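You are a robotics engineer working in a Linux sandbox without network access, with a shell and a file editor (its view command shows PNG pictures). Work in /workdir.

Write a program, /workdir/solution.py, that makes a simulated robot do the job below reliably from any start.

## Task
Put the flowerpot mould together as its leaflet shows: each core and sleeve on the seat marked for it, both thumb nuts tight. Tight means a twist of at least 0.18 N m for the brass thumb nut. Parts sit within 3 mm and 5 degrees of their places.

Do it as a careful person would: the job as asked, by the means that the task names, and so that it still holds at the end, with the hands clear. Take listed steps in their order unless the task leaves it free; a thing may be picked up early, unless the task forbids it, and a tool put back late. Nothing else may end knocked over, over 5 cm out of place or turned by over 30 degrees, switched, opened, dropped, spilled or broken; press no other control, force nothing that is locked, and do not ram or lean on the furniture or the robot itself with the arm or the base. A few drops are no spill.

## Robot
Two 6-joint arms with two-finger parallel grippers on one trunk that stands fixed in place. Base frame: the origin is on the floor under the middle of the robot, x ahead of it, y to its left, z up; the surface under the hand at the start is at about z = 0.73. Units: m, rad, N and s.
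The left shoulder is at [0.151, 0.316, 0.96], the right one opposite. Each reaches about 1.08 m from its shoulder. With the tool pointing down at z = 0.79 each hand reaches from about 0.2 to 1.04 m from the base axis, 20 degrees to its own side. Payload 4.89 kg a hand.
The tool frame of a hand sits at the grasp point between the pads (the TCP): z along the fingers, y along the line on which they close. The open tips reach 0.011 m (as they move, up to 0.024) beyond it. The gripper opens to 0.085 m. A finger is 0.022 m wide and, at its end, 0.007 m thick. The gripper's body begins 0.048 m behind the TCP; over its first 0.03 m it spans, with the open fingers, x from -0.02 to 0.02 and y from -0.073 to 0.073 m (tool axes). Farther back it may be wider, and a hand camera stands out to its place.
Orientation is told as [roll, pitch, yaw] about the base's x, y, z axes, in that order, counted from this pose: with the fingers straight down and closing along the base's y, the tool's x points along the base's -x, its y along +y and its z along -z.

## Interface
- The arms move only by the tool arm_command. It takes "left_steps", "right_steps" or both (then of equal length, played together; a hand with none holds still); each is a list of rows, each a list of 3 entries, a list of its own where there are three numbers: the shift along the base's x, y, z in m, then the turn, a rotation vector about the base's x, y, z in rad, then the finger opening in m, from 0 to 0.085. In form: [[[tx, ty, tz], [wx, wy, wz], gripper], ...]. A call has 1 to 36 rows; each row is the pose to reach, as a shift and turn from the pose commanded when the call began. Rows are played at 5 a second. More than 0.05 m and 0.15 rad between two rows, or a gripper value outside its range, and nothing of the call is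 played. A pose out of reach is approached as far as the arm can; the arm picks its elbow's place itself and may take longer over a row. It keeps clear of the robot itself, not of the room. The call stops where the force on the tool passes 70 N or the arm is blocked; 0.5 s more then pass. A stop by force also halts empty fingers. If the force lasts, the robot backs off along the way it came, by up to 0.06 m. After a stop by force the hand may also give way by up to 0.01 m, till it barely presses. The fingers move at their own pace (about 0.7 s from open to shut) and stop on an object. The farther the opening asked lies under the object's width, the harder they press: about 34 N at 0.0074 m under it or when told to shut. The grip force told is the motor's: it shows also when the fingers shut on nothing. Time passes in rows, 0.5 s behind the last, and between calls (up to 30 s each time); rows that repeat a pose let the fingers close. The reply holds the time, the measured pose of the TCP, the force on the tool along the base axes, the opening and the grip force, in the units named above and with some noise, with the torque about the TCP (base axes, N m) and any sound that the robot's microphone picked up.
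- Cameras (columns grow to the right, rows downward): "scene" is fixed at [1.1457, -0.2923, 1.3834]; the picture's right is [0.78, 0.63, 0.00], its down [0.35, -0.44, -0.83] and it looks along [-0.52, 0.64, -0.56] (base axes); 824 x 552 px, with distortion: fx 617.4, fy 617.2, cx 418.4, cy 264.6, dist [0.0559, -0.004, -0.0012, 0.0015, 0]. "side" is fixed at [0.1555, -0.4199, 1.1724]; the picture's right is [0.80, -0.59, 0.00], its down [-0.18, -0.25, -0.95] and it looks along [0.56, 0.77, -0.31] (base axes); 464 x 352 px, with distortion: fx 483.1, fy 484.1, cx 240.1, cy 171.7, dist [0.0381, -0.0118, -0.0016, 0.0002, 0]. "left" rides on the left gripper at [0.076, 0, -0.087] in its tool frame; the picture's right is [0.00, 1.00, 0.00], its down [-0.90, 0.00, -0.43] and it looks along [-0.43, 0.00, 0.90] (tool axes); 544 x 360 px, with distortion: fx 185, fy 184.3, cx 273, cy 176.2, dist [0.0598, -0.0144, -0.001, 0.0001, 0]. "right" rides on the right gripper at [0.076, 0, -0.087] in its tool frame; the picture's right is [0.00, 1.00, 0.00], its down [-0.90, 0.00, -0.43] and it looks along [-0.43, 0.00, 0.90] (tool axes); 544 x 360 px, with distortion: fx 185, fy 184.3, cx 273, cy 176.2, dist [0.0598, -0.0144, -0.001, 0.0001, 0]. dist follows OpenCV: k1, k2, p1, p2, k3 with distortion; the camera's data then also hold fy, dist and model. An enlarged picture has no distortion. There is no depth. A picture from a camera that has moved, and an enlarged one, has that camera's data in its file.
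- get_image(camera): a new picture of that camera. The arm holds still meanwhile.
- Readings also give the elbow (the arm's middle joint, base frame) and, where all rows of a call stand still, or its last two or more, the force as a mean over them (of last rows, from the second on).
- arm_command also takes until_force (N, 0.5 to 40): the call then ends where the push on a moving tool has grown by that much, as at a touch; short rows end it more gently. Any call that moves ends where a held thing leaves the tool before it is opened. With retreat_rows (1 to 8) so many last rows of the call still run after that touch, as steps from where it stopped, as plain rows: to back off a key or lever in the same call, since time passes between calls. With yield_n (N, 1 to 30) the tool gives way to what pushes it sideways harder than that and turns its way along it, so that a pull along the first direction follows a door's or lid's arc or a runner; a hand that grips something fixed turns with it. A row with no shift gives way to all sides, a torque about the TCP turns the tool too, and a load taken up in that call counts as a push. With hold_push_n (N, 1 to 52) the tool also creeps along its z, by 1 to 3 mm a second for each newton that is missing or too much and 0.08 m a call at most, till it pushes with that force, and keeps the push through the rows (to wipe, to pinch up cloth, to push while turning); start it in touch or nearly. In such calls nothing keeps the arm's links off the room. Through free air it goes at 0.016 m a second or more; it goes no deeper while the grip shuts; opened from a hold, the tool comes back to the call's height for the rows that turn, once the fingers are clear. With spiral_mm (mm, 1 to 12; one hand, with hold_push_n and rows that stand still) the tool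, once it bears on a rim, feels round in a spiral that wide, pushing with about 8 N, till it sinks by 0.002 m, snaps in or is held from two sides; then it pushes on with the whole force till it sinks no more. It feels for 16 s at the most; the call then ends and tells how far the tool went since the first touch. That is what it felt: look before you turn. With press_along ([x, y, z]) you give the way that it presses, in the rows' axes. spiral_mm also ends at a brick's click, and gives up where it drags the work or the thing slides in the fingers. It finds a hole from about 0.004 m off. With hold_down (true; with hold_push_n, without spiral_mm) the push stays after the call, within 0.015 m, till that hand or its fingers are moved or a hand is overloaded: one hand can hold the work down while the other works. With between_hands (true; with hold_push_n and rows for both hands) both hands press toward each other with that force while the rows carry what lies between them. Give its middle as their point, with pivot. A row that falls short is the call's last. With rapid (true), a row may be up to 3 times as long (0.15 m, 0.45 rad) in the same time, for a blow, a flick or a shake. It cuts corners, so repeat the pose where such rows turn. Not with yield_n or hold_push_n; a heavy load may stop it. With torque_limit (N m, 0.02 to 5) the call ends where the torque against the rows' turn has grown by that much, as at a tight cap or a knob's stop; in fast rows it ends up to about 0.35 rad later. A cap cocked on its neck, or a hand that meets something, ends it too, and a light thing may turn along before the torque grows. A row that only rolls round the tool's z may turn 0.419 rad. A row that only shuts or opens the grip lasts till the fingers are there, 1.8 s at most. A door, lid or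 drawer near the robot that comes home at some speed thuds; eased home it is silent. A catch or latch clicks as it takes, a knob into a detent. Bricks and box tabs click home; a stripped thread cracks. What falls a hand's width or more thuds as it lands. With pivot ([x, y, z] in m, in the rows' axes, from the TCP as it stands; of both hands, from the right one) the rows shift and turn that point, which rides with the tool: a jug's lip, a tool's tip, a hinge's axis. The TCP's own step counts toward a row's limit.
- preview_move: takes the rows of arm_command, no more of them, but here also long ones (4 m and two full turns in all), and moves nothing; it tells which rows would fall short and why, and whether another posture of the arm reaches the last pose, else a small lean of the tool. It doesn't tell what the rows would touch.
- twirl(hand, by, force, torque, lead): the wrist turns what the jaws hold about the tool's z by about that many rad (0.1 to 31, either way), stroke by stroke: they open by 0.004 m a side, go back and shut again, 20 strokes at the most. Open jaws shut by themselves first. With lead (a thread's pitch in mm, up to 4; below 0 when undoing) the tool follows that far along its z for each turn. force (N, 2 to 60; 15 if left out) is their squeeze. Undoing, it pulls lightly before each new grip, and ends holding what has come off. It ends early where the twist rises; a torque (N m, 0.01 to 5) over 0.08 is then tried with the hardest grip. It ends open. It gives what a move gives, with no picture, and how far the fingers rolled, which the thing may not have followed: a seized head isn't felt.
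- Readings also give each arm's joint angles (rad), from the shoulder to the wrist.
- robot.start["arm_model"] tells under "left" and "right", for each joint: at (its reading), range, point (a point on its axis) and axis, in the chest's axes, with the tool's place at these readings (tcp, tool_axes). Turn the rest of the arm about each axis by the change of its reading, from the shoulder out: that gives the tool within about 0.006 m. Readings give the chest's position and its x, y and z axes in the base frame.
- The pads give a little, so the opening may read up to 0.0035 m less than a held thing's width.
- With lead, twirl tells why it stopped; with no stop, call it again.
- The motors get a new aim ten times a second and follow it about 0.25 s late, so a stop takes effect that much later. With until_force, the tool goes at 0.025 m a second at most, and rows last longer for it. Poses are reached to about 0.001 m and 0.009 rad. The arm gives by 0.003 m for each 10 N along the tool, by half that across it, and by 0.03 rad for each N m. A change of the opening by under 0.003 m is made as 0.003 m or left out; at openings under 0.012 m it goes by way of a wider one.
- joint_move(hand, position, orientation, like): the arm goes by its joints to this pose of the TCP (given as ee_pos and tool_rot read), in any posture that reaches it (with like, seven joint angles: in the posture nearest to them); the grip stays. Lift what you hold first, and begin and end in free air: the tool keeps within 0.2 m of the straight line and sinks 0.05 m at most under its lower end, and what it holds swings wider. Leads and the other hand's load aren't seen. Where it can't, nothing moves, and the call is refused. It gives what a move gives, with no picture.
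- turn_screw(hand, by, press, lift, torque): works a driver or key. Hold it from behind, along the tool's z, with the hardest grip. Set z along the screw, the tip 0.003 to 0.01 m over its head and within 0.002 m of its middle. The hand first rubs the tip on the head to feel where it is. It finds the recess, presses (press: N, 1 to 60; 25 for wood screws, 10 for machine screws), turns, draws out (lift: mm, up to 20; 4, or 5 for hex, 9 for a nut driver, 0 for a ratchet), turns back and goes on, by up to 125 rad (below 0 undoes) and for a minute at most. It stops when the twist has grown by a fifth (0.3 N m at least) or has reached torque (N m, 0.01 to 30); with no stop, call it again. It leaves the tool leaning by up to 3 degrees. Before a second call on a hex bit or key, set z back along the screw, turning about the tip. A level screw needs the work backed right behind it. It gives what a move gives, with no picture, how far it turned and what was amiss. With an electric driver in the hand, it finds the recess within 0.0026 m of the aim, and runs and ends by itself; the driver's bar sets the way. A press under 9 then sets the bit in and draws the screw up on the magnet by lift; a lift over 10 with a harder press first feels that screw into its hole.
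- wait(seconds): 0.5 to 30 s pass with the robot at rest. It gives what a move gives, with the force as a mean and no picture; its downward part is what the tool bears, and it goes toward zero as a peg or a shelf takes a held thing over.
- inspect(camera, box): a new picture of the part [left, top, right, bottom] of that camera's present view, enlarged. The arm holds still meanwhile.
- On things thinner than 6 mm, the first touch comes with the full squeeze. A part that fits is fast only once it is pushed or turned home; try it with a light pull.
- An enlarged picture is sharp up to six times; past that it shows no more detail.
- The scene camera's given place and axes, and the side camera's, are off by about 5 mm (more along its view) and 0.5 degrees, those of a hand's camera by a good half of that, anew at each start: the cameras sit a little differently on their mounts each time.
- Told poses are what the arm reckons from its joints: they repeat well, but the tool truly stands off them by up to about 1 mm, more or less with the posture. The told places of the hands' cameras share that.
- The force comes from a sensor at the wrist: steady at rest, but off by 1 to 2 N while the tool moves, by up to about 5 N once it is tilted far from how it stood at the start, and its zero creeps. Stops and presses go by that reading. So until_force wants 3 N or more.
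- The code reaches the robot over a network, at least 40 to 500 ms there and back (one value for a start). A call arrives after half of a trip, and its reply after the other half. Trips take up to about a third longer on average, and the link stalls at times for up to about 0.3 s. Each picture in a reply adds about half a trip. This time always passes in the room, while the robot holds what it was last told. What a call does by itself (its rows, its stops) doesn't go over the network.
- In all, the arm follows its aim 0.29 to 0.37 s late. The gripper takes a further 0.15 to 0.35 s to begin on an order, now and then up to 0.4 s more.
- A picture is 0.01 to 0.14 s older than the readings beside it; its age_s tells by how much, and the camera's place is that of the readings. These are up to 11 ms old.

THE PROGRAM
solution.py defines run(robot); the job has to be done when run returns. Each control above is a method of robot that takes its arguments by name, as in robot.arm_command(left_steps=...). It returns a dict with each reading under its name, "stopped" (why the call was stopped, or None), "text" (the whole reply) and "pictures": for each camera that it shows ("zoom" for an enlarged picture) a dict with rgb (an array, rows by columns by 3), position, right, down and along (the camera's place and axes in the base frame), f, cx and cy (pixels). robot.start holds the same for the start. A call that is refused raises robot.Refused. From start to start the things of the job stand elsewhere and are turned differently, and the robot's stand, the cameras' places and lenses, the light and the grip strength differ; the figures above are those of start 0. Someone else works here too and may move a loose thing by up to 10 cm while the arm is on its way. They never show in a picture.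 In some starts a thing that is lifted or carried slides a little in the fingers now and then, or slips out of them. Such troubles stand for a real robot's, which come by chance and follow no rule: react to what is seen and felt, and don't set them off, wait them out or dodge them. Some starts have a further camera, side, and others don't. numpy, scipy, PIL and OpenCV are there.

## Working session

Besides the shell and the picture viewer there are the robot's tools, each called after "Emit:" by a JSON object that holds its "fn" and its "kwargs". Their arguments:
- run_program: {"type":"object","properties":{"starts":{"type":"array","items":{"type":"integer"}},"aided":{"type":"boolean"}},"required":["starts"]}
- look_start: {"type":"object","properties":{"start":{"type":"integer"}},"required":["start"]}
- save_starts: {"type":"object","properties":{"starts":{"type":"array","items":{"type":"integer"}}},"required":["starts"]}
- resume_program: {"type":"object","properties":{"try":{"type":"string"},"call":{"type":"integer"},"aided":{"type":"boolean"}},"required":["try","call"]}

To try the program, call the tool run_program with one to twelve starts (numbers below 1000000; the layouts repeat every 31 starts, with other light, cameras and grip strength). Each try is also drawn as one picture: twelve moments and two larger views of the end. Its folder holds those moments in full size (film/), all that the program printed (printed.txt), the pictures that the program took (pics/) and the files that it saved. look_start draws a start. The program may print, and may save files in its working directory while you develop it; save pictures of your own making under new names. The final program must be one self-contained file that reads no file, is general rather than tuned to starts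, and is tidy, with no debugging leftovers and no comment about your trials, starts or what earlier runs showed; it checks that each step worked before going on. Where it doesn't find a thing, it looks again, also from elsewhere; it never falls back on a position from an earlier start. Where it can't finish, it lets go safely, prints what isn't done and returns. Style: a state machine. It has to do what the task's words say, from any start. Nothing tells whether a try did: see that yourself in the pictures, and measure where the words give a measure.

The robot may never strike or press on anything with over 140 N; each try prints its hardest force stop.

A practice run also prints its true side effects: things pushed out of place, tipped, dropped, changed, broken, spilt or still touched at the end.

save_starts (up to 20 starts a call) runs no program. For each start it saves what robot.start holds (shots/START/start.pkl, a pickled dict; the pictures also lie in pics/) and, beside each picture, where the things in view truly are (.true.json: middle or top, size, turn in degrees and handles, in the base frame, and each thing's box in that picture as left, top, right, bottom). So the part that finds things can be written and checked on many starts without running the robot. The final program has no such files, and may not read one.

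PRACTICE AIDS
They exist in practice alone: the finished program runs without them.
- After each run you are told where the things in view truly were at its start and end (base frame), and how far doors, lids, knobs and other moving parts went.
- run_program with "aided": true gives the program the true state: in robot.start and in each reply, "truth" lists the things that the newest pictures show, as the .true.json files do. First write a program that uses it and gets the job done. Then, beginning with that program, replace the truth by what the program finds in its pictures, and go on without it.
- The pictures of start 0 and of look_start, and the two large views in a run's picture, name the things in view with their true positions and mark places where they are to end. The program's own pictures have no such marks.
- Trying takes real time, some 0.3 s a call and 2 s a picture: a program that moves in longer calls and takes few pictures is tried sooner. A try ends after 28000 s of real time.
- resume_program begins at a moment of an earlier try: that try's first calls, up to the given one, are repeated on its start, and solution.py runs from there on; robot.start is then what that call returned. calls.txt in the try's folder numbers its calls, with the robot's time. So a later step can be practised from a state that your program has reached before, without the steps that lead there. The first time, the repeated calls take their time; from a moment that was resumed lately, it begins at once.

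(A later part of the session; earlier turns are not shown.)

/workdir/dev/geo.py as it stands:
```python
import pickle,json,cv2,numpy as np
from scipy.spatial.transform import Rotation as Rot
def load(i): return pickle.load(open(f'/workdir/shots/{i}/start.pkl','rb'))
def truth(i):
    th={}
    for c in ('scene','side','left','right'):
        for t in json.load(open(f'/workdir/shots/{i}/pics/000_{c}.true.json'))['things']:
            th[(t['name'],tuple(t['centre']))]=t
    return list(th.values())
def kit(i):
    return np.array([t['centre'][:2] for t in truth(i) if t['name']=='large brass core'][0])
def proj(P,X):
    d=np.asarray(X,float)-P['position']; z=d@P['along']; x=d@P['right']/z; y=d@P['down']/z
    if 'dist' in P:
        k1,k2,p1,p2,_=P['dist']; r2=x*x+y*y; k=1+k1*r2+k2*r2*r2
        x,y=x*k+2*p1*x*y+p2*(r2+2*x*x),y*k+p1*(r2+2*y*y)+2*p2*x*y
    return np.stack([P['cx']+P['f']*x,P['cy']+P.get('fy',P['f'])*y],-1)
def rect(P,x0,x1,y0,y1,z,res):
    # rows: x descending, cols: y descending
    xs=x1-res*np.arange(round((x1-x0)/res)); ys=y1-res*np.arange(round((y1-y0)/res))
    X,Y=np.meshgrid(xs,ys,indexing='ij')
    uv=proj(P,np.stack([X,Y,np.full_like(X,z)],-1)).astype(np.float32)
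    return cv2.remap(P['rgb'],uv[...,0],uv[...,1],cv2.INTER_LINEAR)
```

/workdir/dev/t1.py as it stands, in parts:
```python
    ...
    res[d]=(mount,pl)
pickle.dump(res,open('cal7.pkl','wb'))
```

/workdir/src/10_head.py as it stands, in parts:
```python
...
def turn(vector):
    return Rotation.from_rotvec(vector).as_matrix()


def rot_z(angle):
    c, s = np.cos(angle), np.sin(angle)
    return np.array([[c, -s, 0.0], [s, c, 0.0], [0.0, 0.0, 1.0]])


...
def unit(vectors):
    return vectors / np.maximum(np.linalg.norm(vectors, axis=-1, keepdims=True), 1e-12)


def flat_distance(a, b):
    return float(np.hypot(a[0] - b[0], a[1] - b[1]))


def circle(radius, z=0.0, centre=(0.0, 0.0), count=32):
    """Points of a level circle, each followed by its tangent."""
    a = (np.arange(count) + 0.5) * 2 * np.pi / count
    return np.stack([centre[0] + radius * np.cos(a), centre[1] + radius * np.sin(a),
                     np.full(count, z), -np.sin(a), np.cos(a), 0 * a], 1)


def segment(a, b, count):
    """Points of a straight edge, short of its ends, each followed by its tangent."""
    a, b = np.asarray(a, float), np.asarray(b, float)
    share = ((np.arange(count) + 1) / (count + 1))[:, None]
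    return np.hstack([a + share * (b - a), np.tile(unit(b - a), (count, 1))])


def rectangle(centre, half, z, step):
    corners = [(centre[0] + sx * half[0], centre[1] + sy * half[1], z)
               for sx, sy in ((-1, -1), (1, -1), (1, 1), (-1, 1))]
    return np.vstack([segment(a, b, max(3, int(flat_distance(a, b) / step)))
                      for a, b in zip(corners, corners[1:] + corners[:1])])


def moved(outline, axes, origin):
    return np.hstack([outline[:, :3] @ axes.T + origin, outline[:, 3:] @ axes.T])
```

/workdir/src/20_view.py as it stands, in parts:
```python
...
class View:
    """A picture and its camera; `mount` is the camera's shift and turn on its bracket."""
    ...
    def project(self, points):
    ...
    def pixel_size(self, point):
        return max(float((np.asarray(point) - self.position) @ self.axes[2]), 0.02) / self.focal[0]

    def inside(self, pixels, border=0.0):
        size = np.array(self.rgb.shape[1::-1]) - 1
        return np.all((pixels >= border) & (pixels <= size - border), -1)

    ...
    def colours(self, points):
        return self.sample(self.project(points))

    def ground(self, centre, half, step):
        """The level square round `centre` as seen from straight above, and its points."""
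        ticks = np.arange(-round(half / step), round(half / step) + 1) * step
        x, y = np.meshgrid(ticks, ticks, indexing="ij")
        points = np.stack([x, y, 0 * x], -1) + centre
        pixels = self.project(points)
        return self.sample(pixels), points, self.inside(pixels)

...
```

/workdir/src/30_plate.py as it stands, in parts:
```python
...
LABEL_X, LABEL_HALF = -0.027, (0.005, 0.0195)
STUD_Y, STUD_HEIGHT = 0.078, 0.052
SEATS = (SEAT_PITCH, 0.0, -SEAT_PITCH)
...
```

```bash
cd /workdir/dev; cat > t2.py <<'E'
import glob,pickle,time
exec(''.join(open(f).read() for f in sorted(glob.glob('/workdir/src/[123]*.py'))))
np.set_printoptions(suppress=True,linewidth=150)
x=pickle.load(open('x6.pkl','rb')); mount=x[:6].copy()
mount[:3]-= (0.744-x[8])*np.array([0,-0.4313,0.9022])
print(mount)
log=pickle.load(open('../runs/006_start1/log.pkl','rb'))
parts=[View(e['pic'],mount) for e in log if e['tag']=='part']
def show(v,outs,name):
    im=cv2.resize(v.rgb[:,:,::-1].astype(np.uint8),None,fx=1.2,fy=1.2)
    for o in outs:
        for p in v.project(o[:,:3]): cv2.circle(im,tuple(np.round(p*1.2+0.1).astype(int)),1,(255,0,255),-1)
    return im
ims=[]
def radial(v,c,zs,name):
    # for each height, list radius peaks of the camera-side half
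    pass
spec=[('cL',(0.478,0.55),[(0.013,0.7475),(0.0115,0.749),(0.0065,0.768)]),('cS',(0.533,0.55),[(0.009,0.7475),(0.0075,0.749),(0.0042,0.762)]),('cM',(0.588,0.55),[(0.011,0.7475),(0.0095,0.749),(0.0052,0.765)]),
('nut',(0.553,0.619),[(0.0127,0.744),(0.003,0.744)]),('sp',(0.562,0.451),[(0.008,0.764),(0.0044,0.764)]),None,('R',(0.714,0.373),[(0.0165,0.764),(0.003,0.764)]),('Y',(0.634,0.275),[(0.0148,0.764),(0.003,0.764)]),('cup',(0.533,0.255),[(0.009,0.757),(0.0075,0.757)]),('nut',(0.372,0.428),[(0.0127,0.744),(0.003,0.744)])]
for v,s in zip(parts,spec):
    if s is None: continue
    outs=[]
    for r,z in s[2]:
        f=lambda x: circle(x[2],z,x[:2],64)
        if s[0][0]=='c' and s[0]!='cup' and z<0.75:
            f=lambda x: circle(x[2],z,x[:2],64)[10:54]
        x,oe=fit(v,f,[*s[1],r],np.array([0.9,0.7,0.4,0.3])*MM)
        print(s[0],z,np.round(x*1000,2),round(oe.mean(),2)); outs.append(f(x))
    ims.append(show(v,outs,s[0]))
cv2.imwrite('m.png',np.vstack([np.hstack(ims[j:j+3]) for j in (0,3,6)]))
v=parts[5]
for k,y in enumerate((-0.078,-0.043,0,0.043,0.078)):
    a=np.radians(-102); c=np.array([0.645,0.409])+y*np.array([np.cos(a),np.sin(a)])
    x,oe=fit(v,lambda x: circle(x[2],0.74,x[:2],32),[*c,0.0035 if k in(0,4) else 0.0048],np.array([1.5,1,0.7,0.5])*MM); print(np.round(x*1000,2),oe.mean(),flat_distance(x,(0.645,0.409)))
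E
python3 t2.py
```

```text
[ 0.00054323 -0.00010644  0.00926108  0.00411052  0.00443893  0.00022412]
cL 0.7475 [477.55 549.97  12.84] 0.5
cL 0.749 [477.53 549.74  11.69] 0.61
cL 0.768 [478.28 550.45   7.06] 1.0
cS 0.7475 [533.42 550.02   9.07] 0.39
cS 0.749 [532.43 549.94   7.49] 0.57
cS 0.762 [533.51 550.37   4.59] 0.98
cM 0.7475 [590.15 550.28  11.18] 1.0
cM 0.749 [587.53 549.84   9.55] 0.64
cM 0.765 [588.4  550.25   5.87] 0.97
nut 0.744 [554.06 618.84  13.02] 0.78
nut 0.744 [554.19 618.74   3.23] 1.0
sp 0.764 [562.19 450.88   8.03] 1.0
sp 0.764 [562.21 450.9    4.37] 0.98
R 0.764 [713.71 372.63  17.  ] 1.0
R 0.764 [713.7  372.62   2.91] 1.0
Y 0.764 [634.45 275.42  15.  ] 1.0
Y 0.764 [634.45 275.42   2.92] 1.0
cup 0.757 [533.   255.2    9.01] 1.0
cup 0.757 [533.01 255.19   7.33] 1.0
nut 0.744 [372.81 428.03  13.03] 0.75
nut 0.744 [372.86 428.17   3.23] 1.0
[660.85 485.5    3.42] 1.0 0.07812546904876969
[653.8  451.28   5.14] 1.0 0.04318154801241601
[645.13 409.2    5.11] 1.0 0.0002398414259486498
[636.45 367.11   5.08] 1.0 0.04275801586449446
[629.38 332.85   3.36] 1.0 0.07773511905131714
```

View /workdir/dev/m.png

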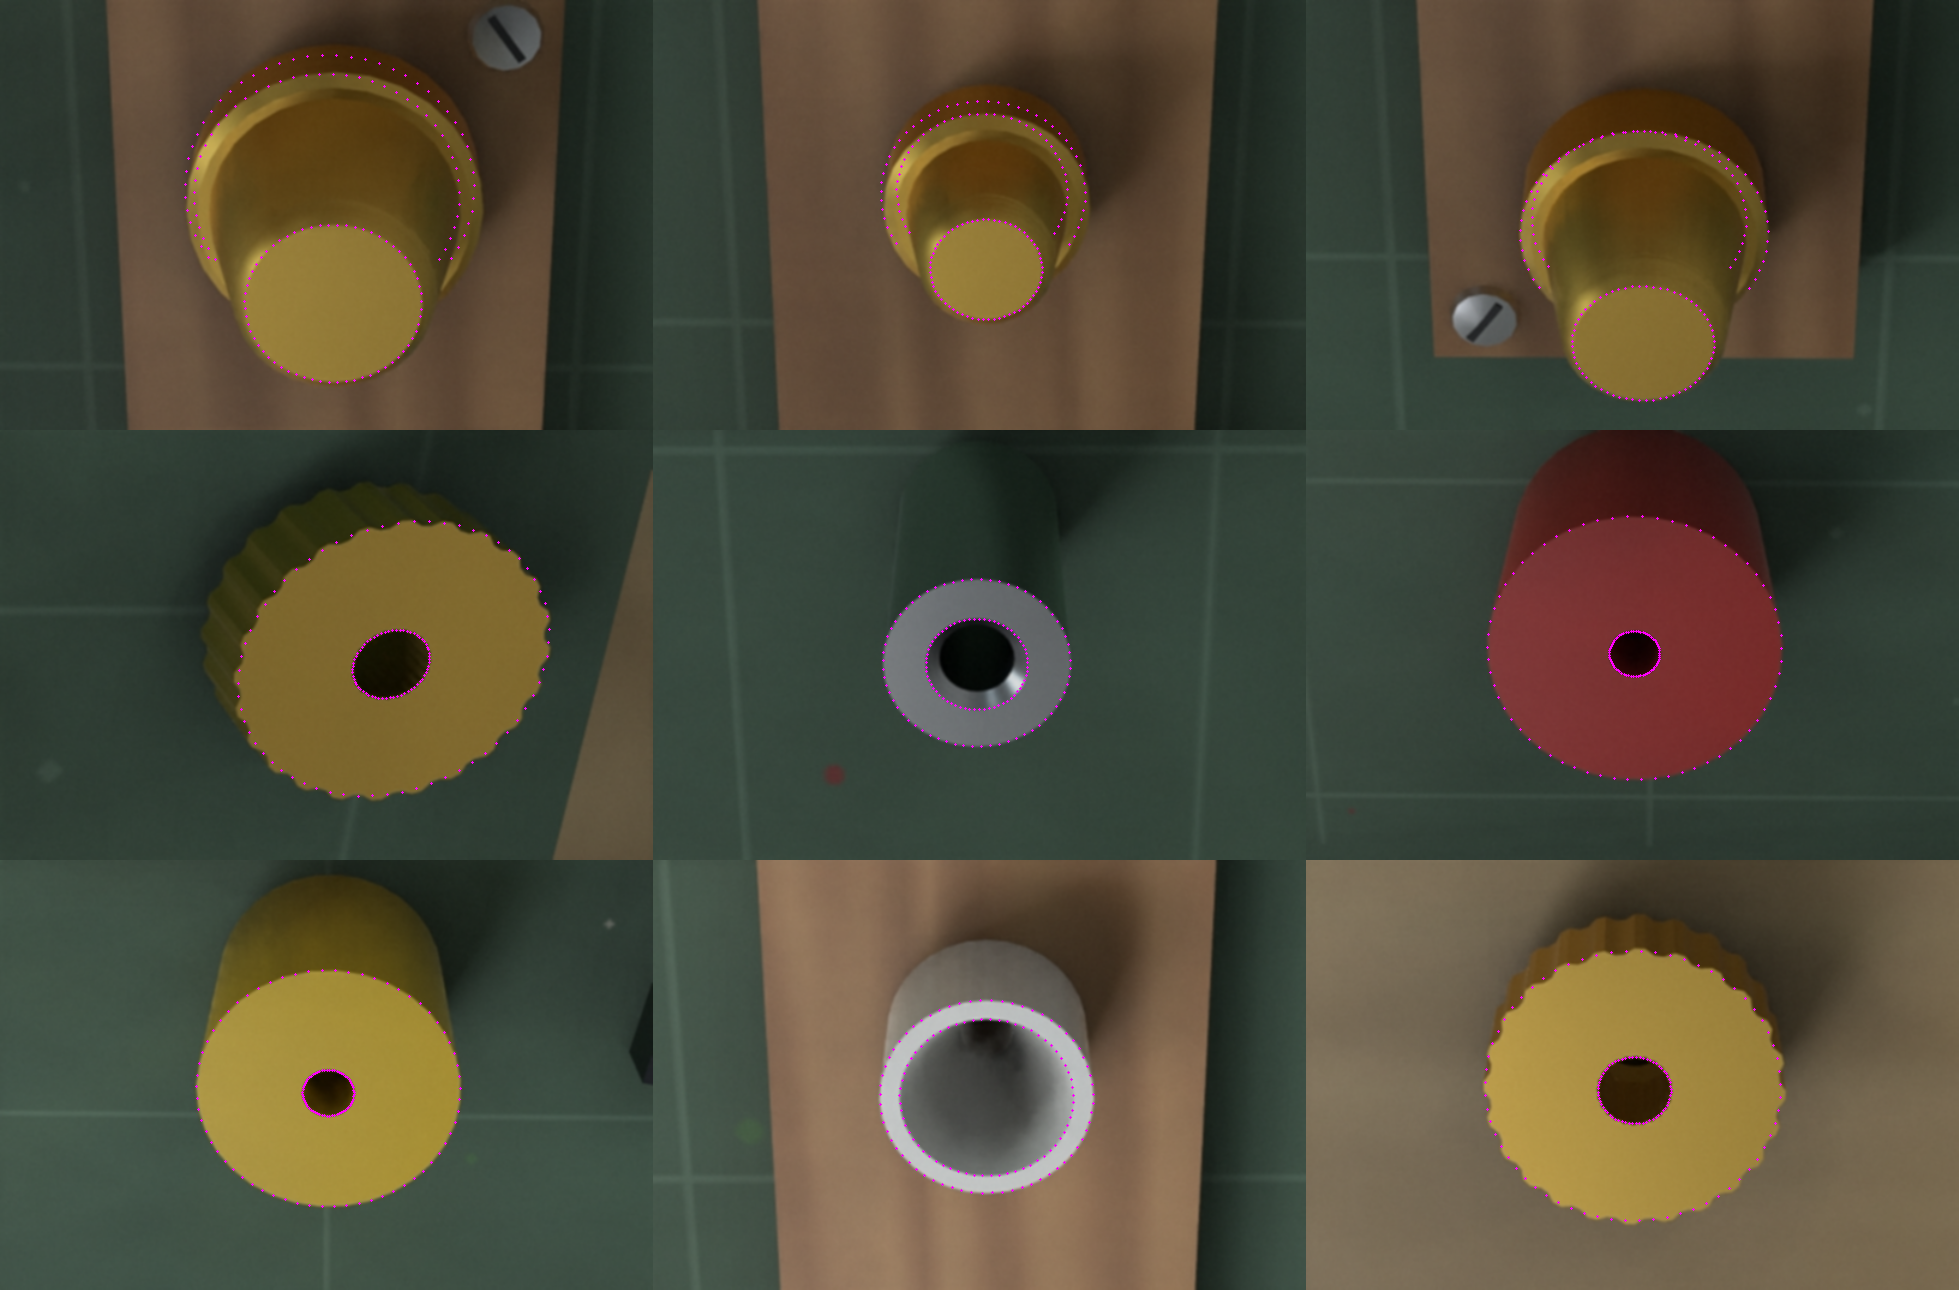

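```bash
cd /workdir/dev; cat > t3.py <<'E'
exec(open('t2.py').read().split('ims=[]')[0])
for v,c,r in zip([parts[0],parts[1],parts[2],parts[8]],[(0.47828,0.55045),(0.53351,0.55037),(0.5884,0.55025),(0.533,0.2552)],(0.013,0.009,0.011,0.009)):
    for z0 in (0.7415,0.743,0.7445,0.7495):
        x,oe=fit(v,lambda x: circle(r,x[0],c,64)[22:42],[z0],np.array([0.4,0.3,0.3])*MM); print(round(x[0],4),oe.mean(),end=' | ')
    print()
cal=pickle.load(open('cal7.pkl','rb'))
ims=[]
for d in list(cal)[1:6:2]:
    mount,pl=cal[d]; log=pickle.load(open(d+'/log.pkl','rb'))
    vs=[View(e['pic'],mount) for e in log if e['tag']=='plate']
    for v in (vs[2],vs[3],vs[1]):
      for sy in (1,-1):
        # vertical section through the stud, facing the camera
        b=rot_z(pl[3])@[0,sy*0.078,0]+pl[:3]; dd=b-v.position; e=unit(np.array([-dd[1],dd[0],0]))
        Z,A=np.meshgrid(0.06-np.arange(0,0.025,0.0001),np.arange(-0.008,0.008,0.0001),indexing='ij')
        im=v.colours(b+Z[...,None]*UP+A[...,None]*e)[:,:,::-1].astype(np.uint8).copy()
        im[::5,80]=(0,0,255); im[::50,::5]=(0,0,255); ims.append(im)
top=np.vstack([np.hstack(ims[:9]),np.hstack(ims[9:])])
d=list(cal)[1]; mount,pl=cal[d]; log=pickle.load(open(d+'/log.pkl','rb'))
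vs=[View(e['pic'],mount) for e in log if e['tag']=='survey']
def tv(v,x0,x1,y0,y1,z,res=0.0007):
    X,Y=np.meshgrid(x1-res*np.arange(round((x1-x0)/res)),y1-res*np.arange(round((y1-y0)/res)),indexing='ij')
    P=np.stack([X+0.648,Y+0.305,X*0+z],-1); im=(v.colours(P)*v.inside(v.project(P))[...,None])[:,:,::-1].astype(np.uint8).copy()
    for t in np.arange(-0.4,0.4,0.05):
        i=int(round((x1-t)/res)); j=int(round((y1-t)/res))
        if 0<=i<im.shape[0]: im[i,::6]=(0,0,255); cv2.putText(im,'%d'%round(t*1000),(0,i),0,0.4,(255,255,0))
        if 0<=j<im.shape[1]: im[::6,j]=(0,0,255); cv2.putText(im,'%d'%round(t*1000),(j,12),0,0.4,(255,255,0))
    return im
bot=np.hstack([tv(vs[3],-0.06,0.29,0.1,0.3,0.742),tv(vs[2],-0.06,0.29,-0.33,-0.1,0.742),tv(vs[4],-0.06,0.29,-0.33,-0.2,0.742),tv(vs[6],-0.06,0.29,-0.4,-0.22,0.845),tv(vs[6],-0.06,0.29,-0.4,-0.22,0.868)])
W=max(top.shape[1],bot.shape[1])
cv2.imwrite('m.png',np.vstack([np.pad(a,((0,0),(0,W-a.shape[1]),(0,0))) for a in (top,bot)]))
E
python3 t3.py; cat ../shots/*/pics/*.true.json | grep -o '{"name": "\(mould leaflet\|grooved white post\|glazed wall pane\)[^}]*}' | sort -u -t, -k1,1 | head
```

```text
[ 0.00054323 -0.00010644  0.00926108  0.00411052  0.00443893  0.00022412]
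0.7426 1.0 | 0.7433 1.0 | 0.7433 1.0 | 0.7502 1.0 | 
0.742 0.55 | 0.7432 1.0 | 0.7432 1.0 | 0.75 1.0 | 
0.742 0.45 | 0.743 1.0 | 0.743 1.0 | 0.7499 1.0 | 
0.7431 1.0 | 0.7431 1.0 | 0.7431 1.0 | 0.7495 0.0 | 
{"name": "glazed wall pane", "centre": [0.725, -0.015, 0.789], "size": [0.101, 0.003, 0.112], "yaw": -90.0, "tilt": 2, "foot_top_z": [0.733, 0.845], "box": [83, 256, 135, 285]}
```

View /workdir/dev/m.png

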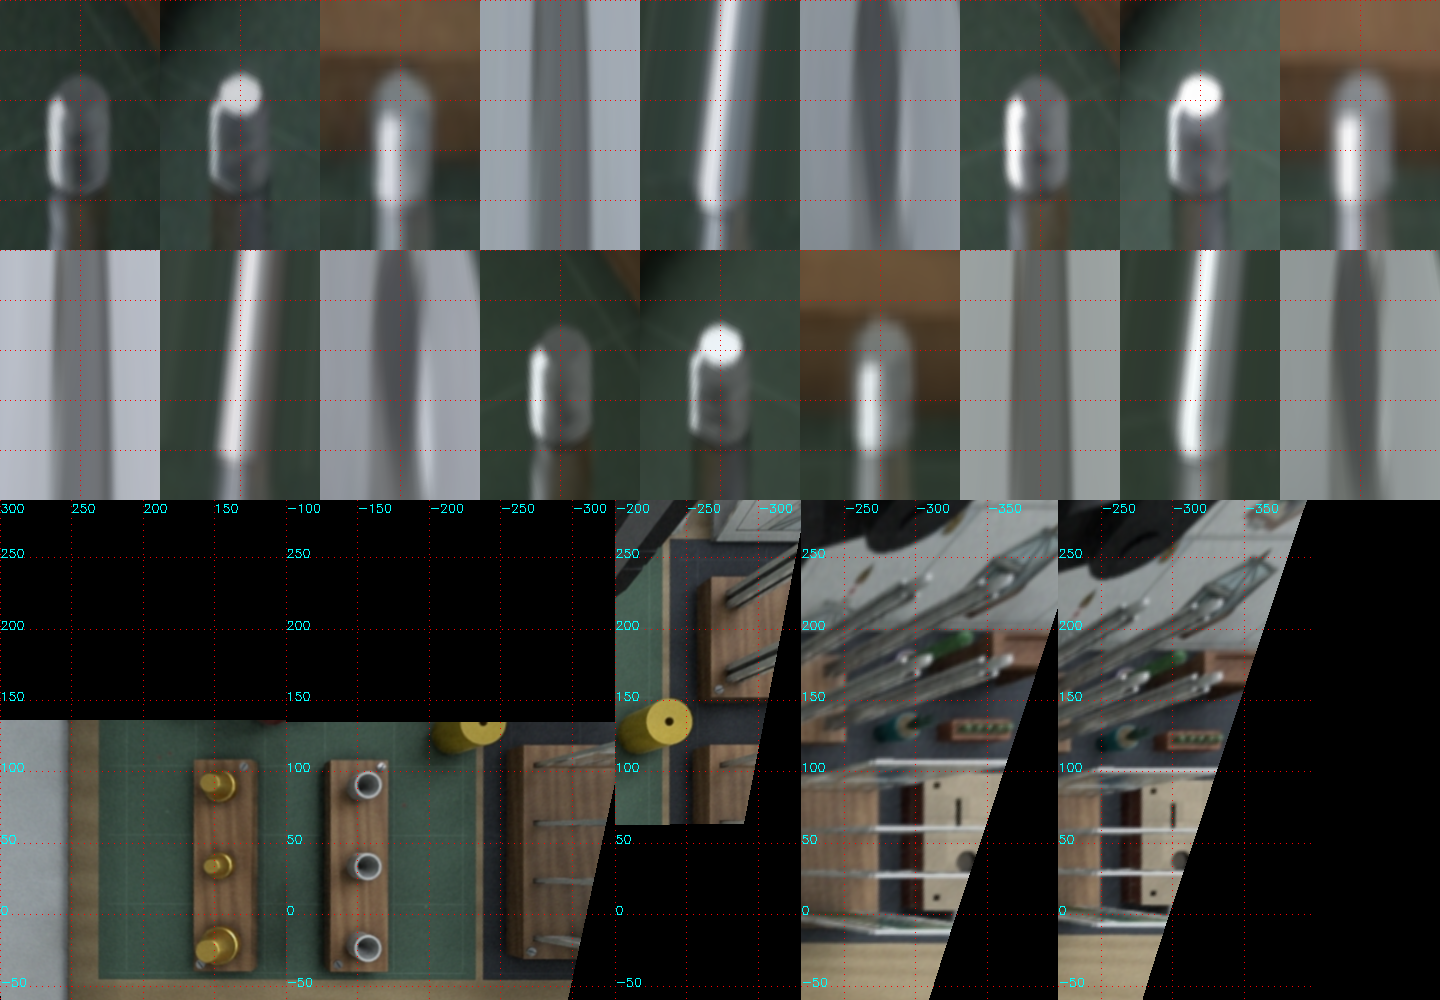

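```bash
cd /workdir/src; sed -i 's/STUD_Y, STUD_HEIGHT = 0.078, 0.052/STUD_Y, STUD_HEIGHT = 0.078, 0.0505/' 30_plate.py; cat > 40_parts.py <<'E'

# ---------------------------------------------------------------- the parts
# A part's frame: origin in the middle of the face that it rests on, z up along its axis.

@dataclass(frozen=True, eq=False)
class Kind:
    name: str
    profile: np.ndarray      # (radius, height) of the outside, from the bottom up
    bore: float              # radius of the opening in the top face
    tint: tuple              # ranges of log(red / green) and log(green / blue) of the top face
    tips: float              # height at which the fingertips hold it

    @property
    def radius(self):
        return self.profile[:, 0].max()

    @property
    def height(self):
        return self.profile[-1, 1]

    @property
    def peg(self):
        return -self.profile[0, 1]


def kind(name, profile, bore, tint, tips):
    return Kind(name, np.array(profile) * MM, bore * MM, tint, tips * MM)


def core(name, peg, flange, top, height):
    return kind(name, [(peg, -9), (peg, 0), (flange, 0), (flange, 7), (flange - 1, 8), (flange - 2.2, 8),
                       (top + 0.9, height - 1), (top, height)], 0, YELLOW, 2.2)


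def tube(name, radius, height, bore, tint, tips):
    return kind(name, [(radius, 0), (radius, height)], bore, tint, tips)


YELLOW, RED, BLUE = ((-0.1, 0.45), (0.45, 3)), ((0.45, 3), (-0.4, 0.5)), ((-3, -0.15), (-3, -0.25))
GREY, BLACK = ((-0.2, 0.2), (-0.25, 0.25)), ((-0.25, 0.2), (-0.4, 0.2))
CORES = (core("small core", 4, 9, 4.6, 19), core("medium core", 5, 11, 5.85, 22),
         core("large core", 6, 13, 7.05, 25))
SLEEVES = (tube("yellow sleeve", 15, 34, 2.95, YELLOW, 12), tube("red sleeve", 17, 34, 2.95, RED, 12),
           tube("blue sleeve", 19, 34, 2.95, BLUE, 12))
SPACER = tube("spacer", 8, 34, 4.4, GREY, 12)
NUT = tube("thumb nut", 13, 14, 3.25, YELLOW, 2.5)
CUP = kind("pouring cup", [(5, -9), (5, 0), (9, 0), (9, 14)], 7.35, GREY, 3)
BAR = tube("clamp bar", 18, 10, 5.1, BLACK, 2)
BAR_HALF = (0.091, 0.018)
BAR_HOLES = ((-STUD_Y, 3.4 * MM), (STUD_Y, 3.4 * MM)) + tuple((y, BAR.bore) for y in SEATS)


@dataclass(eq=False)
class Part:
    kind: Kind
    origin: np.ndarray
    axes: np.ndarray = field(default_factory=lambda: np.eye(3))
    support: float = 0.0     # share of its outline that the picture bore out

    def at(self, height):
        return self.origin + height * self.axes[:, 2]

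    @property
    def yaw(self):
        return float(np.arctan2(self.axes[1, 0], self.axes[0, 0]))

    @property
    def tilt(self):
        return float(np.arccos(np.clip(self.axes[2, 2], -1, 1)))


def top_outline(sort):
    rims = [circle(sort.profile[-1, 0], sort.height, count=40)]
    return np.vstack(rims + [circle(sort.bore, sort.height, count=28)] * bool(sort.bore))


def round_outline(sort, eye, with_peg=False):
    """The rims and flanks of a turned part that can be seen from `eye`, in the part's frame."""
    radii, heights = sort.profile.T
    lower = [circle(sort.radius, h, count=40) for r, h in sort.profile[:-1] if r == sort.radius]
    if with_peg and sort.peg:
        lower.append(circle(radii[0] - 0.8 * MM, heights[0], count=20))
    toward, away = np.arctan2(eye[1], eye[0]), np.hypot(eye[0], eye[1])
    for (r0, h0), (r1, h1) in zip(sort.profile[:-1], sort.profile[1:]):
        if h1 - h0 > 5 * MM and (h0 >= 0 or with_peg):
            cosine = (r0 + (r1 - r0) / (h1 - h0) * (eye[2] - h0)) / max(away, 1e-6)
            for a in toward + np.arccos(cosine) * np.array([-1, 1]) if abs(cosine) < 0.9 else ():
                lower.append(segment((r0 * np.cos(a), r0 * np.sin(a), h0), (r1 * np.cos(a), r1 * np.sin(a), h1),
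                                     int((h1 - h0) / (2.5 * MM))))
    lower = np.vstack(lower)
    rays = lower[:, None, :3] + unit(eye - lower[:, :3])[:, None] * (np.arange(1, 40) * MM)[:, None]
    depth = np.interp(rays[..., 2], heights, radii, 0, 0) - np.hypot(rays[..., 0], rays[..., 1])
    lower = lower[depth.max(1) < 0.05 * MM]
    return np.vstack([top_outline(sort), lower]) if eye[2] > sort.height else lower


def bar_outline(eye):
    """The bar's holes, and on each side the top edge or, if that side shows, the bottom edge."""
    pieces = [circle(radius, BAR.height, (x, 0.0), 16) for x, radius in BAR_HOLES]
    for axis, count in ((0, 10), (1, 36)):
        for sign in (-1, 1):
            ends = np.zeros((2, 3))
            ends[:, axis] = sign * BAR_HALF[axis]
            ends[:, 1 - axis] = -BAR_HALF[1 - axis], BAR_HALF[1 - axis]
            ends[:, 2] = 0.0 if sign * eye[axis] > BAR_HALF[axis] else BAR.height
            pieces.append(segment(*ends, count))
    return np.vstack(pieces)


def outline_of(part, view, with_peg=False):
    eye = part.axes.T @ (view.position - part.origin)
    return bar_outline(eye) if part.kind is BAR else round_outline(part.kind, eye, with_peg)


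def refine(view, part, local, reaches, stiffness):
    """Fits a part's shift and its turn about its top face, starting from where it is thought to be."""
    pivot = np.array([0.0, 0.0, part.kind.height])

    def pose(x):
        axes = turn(x[3:]) @ part.axes
        return axes, part.at(part.kind.height) + x[:3] - axes @ pivot

    x, on_edge = fit(view, lambda y: moved(local, *pose(y)), np.zeros(6), np.array(reaches) * MM, stiffness)
    axes, origin = pose(x)
    return Part(part.kind, origin, axes, float(on_edge.mean()))


FREE, FIXED = 10.0, 1e7
STANDING = (FREE, FREE, FIXED, FIXED, FIXED, FIXED)


def has_tint(colour, tint):
    red, green, blue = np.log(colour + 8.0)
    return tint[0][0] < red - green < tint[0][1] and tint[1][0] < green - blue < tint[1][1]


def face_matches(view, part):
    """Whether the top face has the part's colour, is even, and is brighter than its opening."""
    sort = part.kind
    ring = circle((sort.profile[-1, 0] + sort.bore) / 2, sort.height)
    face = view.colours(moved(ring, part.axes, part.origin)[:, :3])
    hole = view.colours(moved(circle(0.5 * sort.bore, sort.height), part.axes, part.origin)[:, :3])
    colour = np.median(face, 0)
    even = np.percentile(np.linalg.norm(face - colour, axis=1), 75) < 0.25 * np.linalg.norm(colour)
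    hollow = not sort.bore or np.percentile(hole.sum(1), 30) < (0.9 if sort is CUP else 0.7) * colour.sum()
    return has_tint(colour, sort.tint) and even and hollow


def peaks(score, least, apart, count):
    """Indices of the best local maxima."""
    tops = np.argwhere((score >= cv2.dilate(score, np.ones((2 * apart + 1,) * 2))) & (score > least))
    return [tuple(t) for t in tops[np.argsort(-score[tuple(tops.T)])][:count]]


def edge_field(image):
    """The edges' direction at each pixel as a doubled angle, of length 1 where there is a clear edge."""
    log = np.log(image + 25.0)
    slope = cv2.Sobel(log, -1, 0, 1) + 1j * cv2.Sobel(log, -1, 1, 0)
    doubled = (slope ** 2).sum(-1)
    return doubled / (np.abs(doubled) + 0.08)


def outline_score(edges, outline, step):
    """For each pixel: how well an outline centred there runs along the edges (up to 1)."""
    half = int(np.abs(outline[:, :2]).max() / step) + 2
    kernel = np.zeros((2 * half + 1,) * 2, complex)
    cells = np.round(outline[:, :2] / step).astype(int) + half
    np.add.at(kernel, tuple(cells.T), -(outline[:, 3] + 1j * outline[:, 4]) ** 2 / len(outline))
    return sum(cv2.filter2D(pick(edges).astype(np.float32), -1, pick(kernel).astype(np.float32),
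                            borderType=cv2.BORDER_CONSTANT) for pick in (np.real, np.imag))


def find_round(view, sort, centre, reach):
    """The upright parts of one kind that rest at the height of `centre`, within `reach` of it."""
    top = np.asarray(centre) + sort.height * UP
    step = max(view.pixel_size(top), sort.profile[-1, 0] / 16)
    image, points, seen = view.ground(top, reach + sort.radius + 2 * step, step)
    outline = top_outline(sort)
    score = outline_score(edge_field(image) * seen, outline, step)
    found = []
    for cell in peaks(score, 0.4, 3, 8):
        part = Part(sort, points[cell] - sort.height * UP)
        part = refine(view, part, outline, (1.2 + step / MM, 0.8, 0.6), STANDING)
        if (part.support > 0.62 and np.abs(part.origin - centre).max() < reach and face_matches(view, part)
                and all(flat_distance(part.origin, other.origin) > sort.radius for other in found)):
            found.append(part)
    return found


def find_bar(view, centre, reach, yaws=np.arange(60) * np.pi / 60):
    """The bar, if it lies at the height of `centre` within `reach` of it."""
    step = 1.5 * MM
    image, points, seen = view.ground(np.asarray(centre) + BAR.height * UP, reach + BAR_HALF[0], step)
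    edges = edge_field(image) * seen
    outline = bar_outline(UP)
    scores = np.array([outline_score(edges, moved(outline, rot_z(yaw), 0), step) for yaw in yaws])
    best = None
    for cell in peaks(scores.max(0), 0.15, 3, 6):
        part = Part(BAR, points[cell] - BAR.height * UP, rot_z(yaws[np.argmax(scores[:, cell[0], cell[1]])]))
        part = refine(view, part, outline_of(part, view), (4, 3, 2, 1.2, 0.8), STANDING[:5] + (1.0,))
        face = moved(rectangle((0, 0), (0.085, 0.012), BAR.height, 8 * MM), part.axes, part.origin)[:, :3]
        if (part.support > (best.support if best else 0.55) and np.abs(part.origin - centre).max() < reach
                and has_tint(np.median(view.colours(face), 0), BAR.tint)):
            best = part
    return [best] if best else []


def find(view, sort, centre, reach):
    return find_bar(view, centre, reach) if sort is BAR else find_round(view, sort, centre, reach)

E
cd ../dev; cat > t4.py <<'E'
import glob,pickle,time,sys
from geo import truth
exec(''.join(open(f).read() for f in sorted(glob.glob('/workdir/src/[1234]*.py'))))
np.set_printoptions(suppress=True,linewidth=150)
NM={'small brass core':CORES[0],'medium brass core':CORES[1],'large brass core':CORES[2],'yellow mould sleeve':SLEEVES[0],'red mould sleeve':SLEEVES[1],'blue mould sleeve':SLEEVES[2],'white pouring cup':CUP,'black clamp bar':BAR,'steel spacer':SPACER,'brass thumb nut':NUT}
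cal=pickle.load(open('cal7.pkl','rb'))
for d,(mount,pl) in cal.items():
    i=int(d.split('start')[1]); T=[t for t in truth(i) if t['name'] in NM]
    log=pickle.load(open(d+'/log.pkl','rb'))
    vs=[View(e['pic'],mount) for e in log if e['tag']=='survey'][:6]
    t0=time.time(); out=[]
    hit={id(t):[] for t in T}
    for v in vs:
        ray=v.axes.T@np.r_[(np.array([272,180])-v.middle)/v.focal,1]; c=v.position+ray*(0.73-v.position[2])/ray[2]
        for k in set(NM.values()):
            z=pl[2]-0.014+(0.013 if k.peg else 0)
            for p in find(v,k,np.r_[c[:2],z],0.22):
                m=[t for t in T if NM[t['name']] is k and flat_distance(t['centre'],p.origin)<0.004]
                if m: hit[id(m[0])].append((round(p.support,2),round(flat_distance(m[0]['centre'],p.origin)*1000,1)))
                else: out.append(f"FP {k.name} {np.round((p.origin-pl[:3])[:2]*1000)} {p.support:.2f}")
    print(i,round(time.time()-t0,1),'; '.join(f"{NM[t['name']].name[:6]} {max(hit[id(t)],default='MISS')}" for t in T)); print('    ',out)
E
python3 t4.py
```

```text
0 18.6 small  (0.65, 2.8); yellow (0.81, 1.6); pourin (1.0, 3.2); medium (0.7, 2.3); red sl (0.72, 1.2); pourin (1.0, 2.8); large  MISS; blue s (0.72, 3.3); pourin (0.99, 2.7); clamp  (0.97, 0.3); spacer (0.71, 3.7); spacer (0.79, 1.5); thumb  (0.85, 1.3); thumb  MISS
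     ['FP medium core [-35.  25.] 0.62', 'FP small core [-33.  27.] 0.88', 'FP small core [-33.  56.] 0.65', 'FP large core [-35.  29.] 0.62', 'FP medium core [-35.  25.] 0.65', 'FP small core [-33.  27.] 0.80', 'FP small core [-33.  55.] 0.75', 'FP large core [-33. 138.] 0.65', 'FP medium core [-24.  27.] 0.62', 'FP clamp bar [  39. -250.] 0.58', 'FP small core [-23.  25.] 0.72', 'FP large core [-22.  27.] 0.62', 'FP medium core [-24.  27.] 0.72', 'FP small core [-23.  25.] 0.78', 'FP small core [-22.  53.] 0.70', 'FP large core [ 87. 142.] 0.62', 'FP large core [ 297. -114.] 0.65']
10 16.8 small  (0.72, 1.9); yellow (1.0, 1.2); pourin (1.0, 0.9); medium (0.82, 0.9); red sl (0.97, 1.0); pourin (1.0, 1.0); large  (0.82, 0.7); blue s (0.99, 0.8); pourin (1.0, 1.2); clamp  (0.99, 1.1); spacer (0.87, 0.8); spacer (0.78, 1.5); thumb  (1.0, 1.0); thumb  (0.99, 0.9)
     ['FP medium core [-34.  24.] 0.62', 'FP small core [-32.  26.] 0.90', 'FP small core [-32.  55.] 0.72', 'FP large core [-34.  29.] 0.62', 'FP medium core [-34.  24.] 0.65', 'FP small core [-32.  55.] 0.72', 'FP small core [-32.  26.] 0.80', 'FP large core [-34.  29.] 0.68', 'FP spacer [ -19. -146.] 0.63', 'FP medium core [-24.  28.] 0.68', 'FP small core [-23.  26.] 0.65', 'FP large core [-22.  29.] 0.62', 'FP medium core [-24.  53.] 0.65', 'FP small core [-23.  26.] 0.70', 'FP spacer [  89. -146.] 0.69', 'FP large core [ 292. -125.] 0.68']
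2 16.4 small  (0.88, 2.8); yellow (0.99, 2.6); pourin (1.0, 0.8); medium (0.8, 2.9); red sl (0.99, 1.3); pourin (1.0, 1.0); large  (0.85, 2.6); blue s (1.0, 2.0); pourin (1.0, 1.5); clamp  (0.92, 2.3); spacer MISS; spacer (0.9, 1.8); thumb  (1.0, 1.9); thumb  (1.0, 3.0)
     ['FP medium core [-34.  25.] 0.65', 'FP small core [-32.  56.] 0.72', 'FP small core [-32.  27.] 0.82', 'FP yellow sleeve [-105.   -4.] 0.63', 'FP medium core [-34.  25.] 0.62', 'FP small core [-32.  27.] 0.80', 'FP small core [-32.  56.] 0.72', 'FP large core [-34.  30.] 0.72', 'FP yellow sleeve [-105.   -4.] 0.69', 'FP spacer [  90. -146.] 0.68', 'FP medium core [-24.  27.] 0.62', 'FP clamp bar [  49. -249.] 0.55', 'FP small core [-23.  25.] 0.70', 'FP small core [-23.  54.] 0.68', 'FP medium core [-24.  23.] 0.65', 'FP small core [-23.  25.] 0.72', 'FP small core [-23.  54.] 0.68', 'FP large core [ 34. 137.] 0.72']
3 16.6 small  (0.68, 0.9); yellow (0.99, 1.5); pourin (1.0, 1.5); medium (0.85, 0.6); red sl (0.97, 0.7); pourin (1.0, 1.6); large  (0.85, 1.0); blue s (0.97, 2.1); pourin (1.0, 1.7); clamp  (0.77, 1.0); spacer (0.91, 0.8); spacer (0.91, 0.9); thumb  (0.99, 0.9); thumb  (1.0, 0.4)
     ['FP medium core [-35.  24.] 0.62', 'FP small core [-32.  26.] 0.80', 'FP large core [-35.  28.] 0.65', 'FP small core [-32.  55.] 0.75', 'FP small core [-32.  26.] 0.75', 'FP large core [-35.  29.] 0.62', 'FP small core [-23.  27.] 0.62', 'FP small core [-23.  55.] 0.65', 'FP large core [-22.  29.] 0.62', 'FP medium core [-24.  29.] 0.65', 'FP small core [-23.  55.] 0.62', 'FP small core [-23.  27.] 0.65', 'FP spacer [  88. -145.] 0.63', 'FP large core [305. -94.] 0.65']
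5 16.2 small  (0.68, 0.7); yellow (0.97, 1.5); pourin (0.96, 2.7); medium (0.82, 2.0); red sl (0.82, 2.5); pourin (0.96, 2.5); large  (0.9, 2.3); blue s (0.66, 2.3); pourin (0.93, 2.4); clamp  (0.85, 2.3); spacer (0.69, 2.9); spacer MISS; thumb  (0.81, 1.7); thumb  (0.88, 2.1)
     ['FP medium core [-34.  27.] 0.62', 'FP small core [-32.  26.] 0.93', 'FP small core [-32.  54.] 0.68', 'FP medium core [-35.  27.] 0.62', 'FP small core [-32.  26.] 0.85', 'FP small core [-32.  54.] 0.72', 'FP large core [-35.  28.] 0.65', 'FP medium core [-24.  28.] 0.70', 'FP small core [-23.  26.] 0.78', 'FP small core [-22.  55.] 0.70']
9 16.6 small  (0.7, 1.6); yellow (1.0, 0.7); pourin (1.0, 0.7); medium (0.9, 1.0); red sl (1.0, 0.6); pourin (1.0, 0.9); large  (0.9, 0.8); blue s (0.97, 1.2); pourin (1.0, 1.0); clamp  (0.94, 1.2); spacer (0.87, 1.0); spacer (0.9, 1.0); thumb  (1.0, 1.0); thumb  (1.0, 0.9)
     ['FP medium core [-34.  24.] 0.65', 'FP small core [-32.  26.] 0.82', 'FP small core [-32.  55.] 0.72', 'FP large core [-34.  28.] 0.62', 'FP medium core [-34.  24.] 0.65', 'FP small core [-32.  26.] 0.88', 'FP small core [-32.  55.] 0.65', 'FP large core [-34.  52.] 0.65', 'FP large core [-34.  28.] 0.65', 'FP spacer [  89. -146.] 0.68', 'FP medium core [-24.  28.] 0.62', 'FP medium core [-23.  28.] 0.65', 'FP medium core [-23.  53.] 0.75', 'FP small core [-23.  26.] 0.65', 'FP small core [-22.  54.] 0.68', 'FP large core [ 36. 137.] 0.65']
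```

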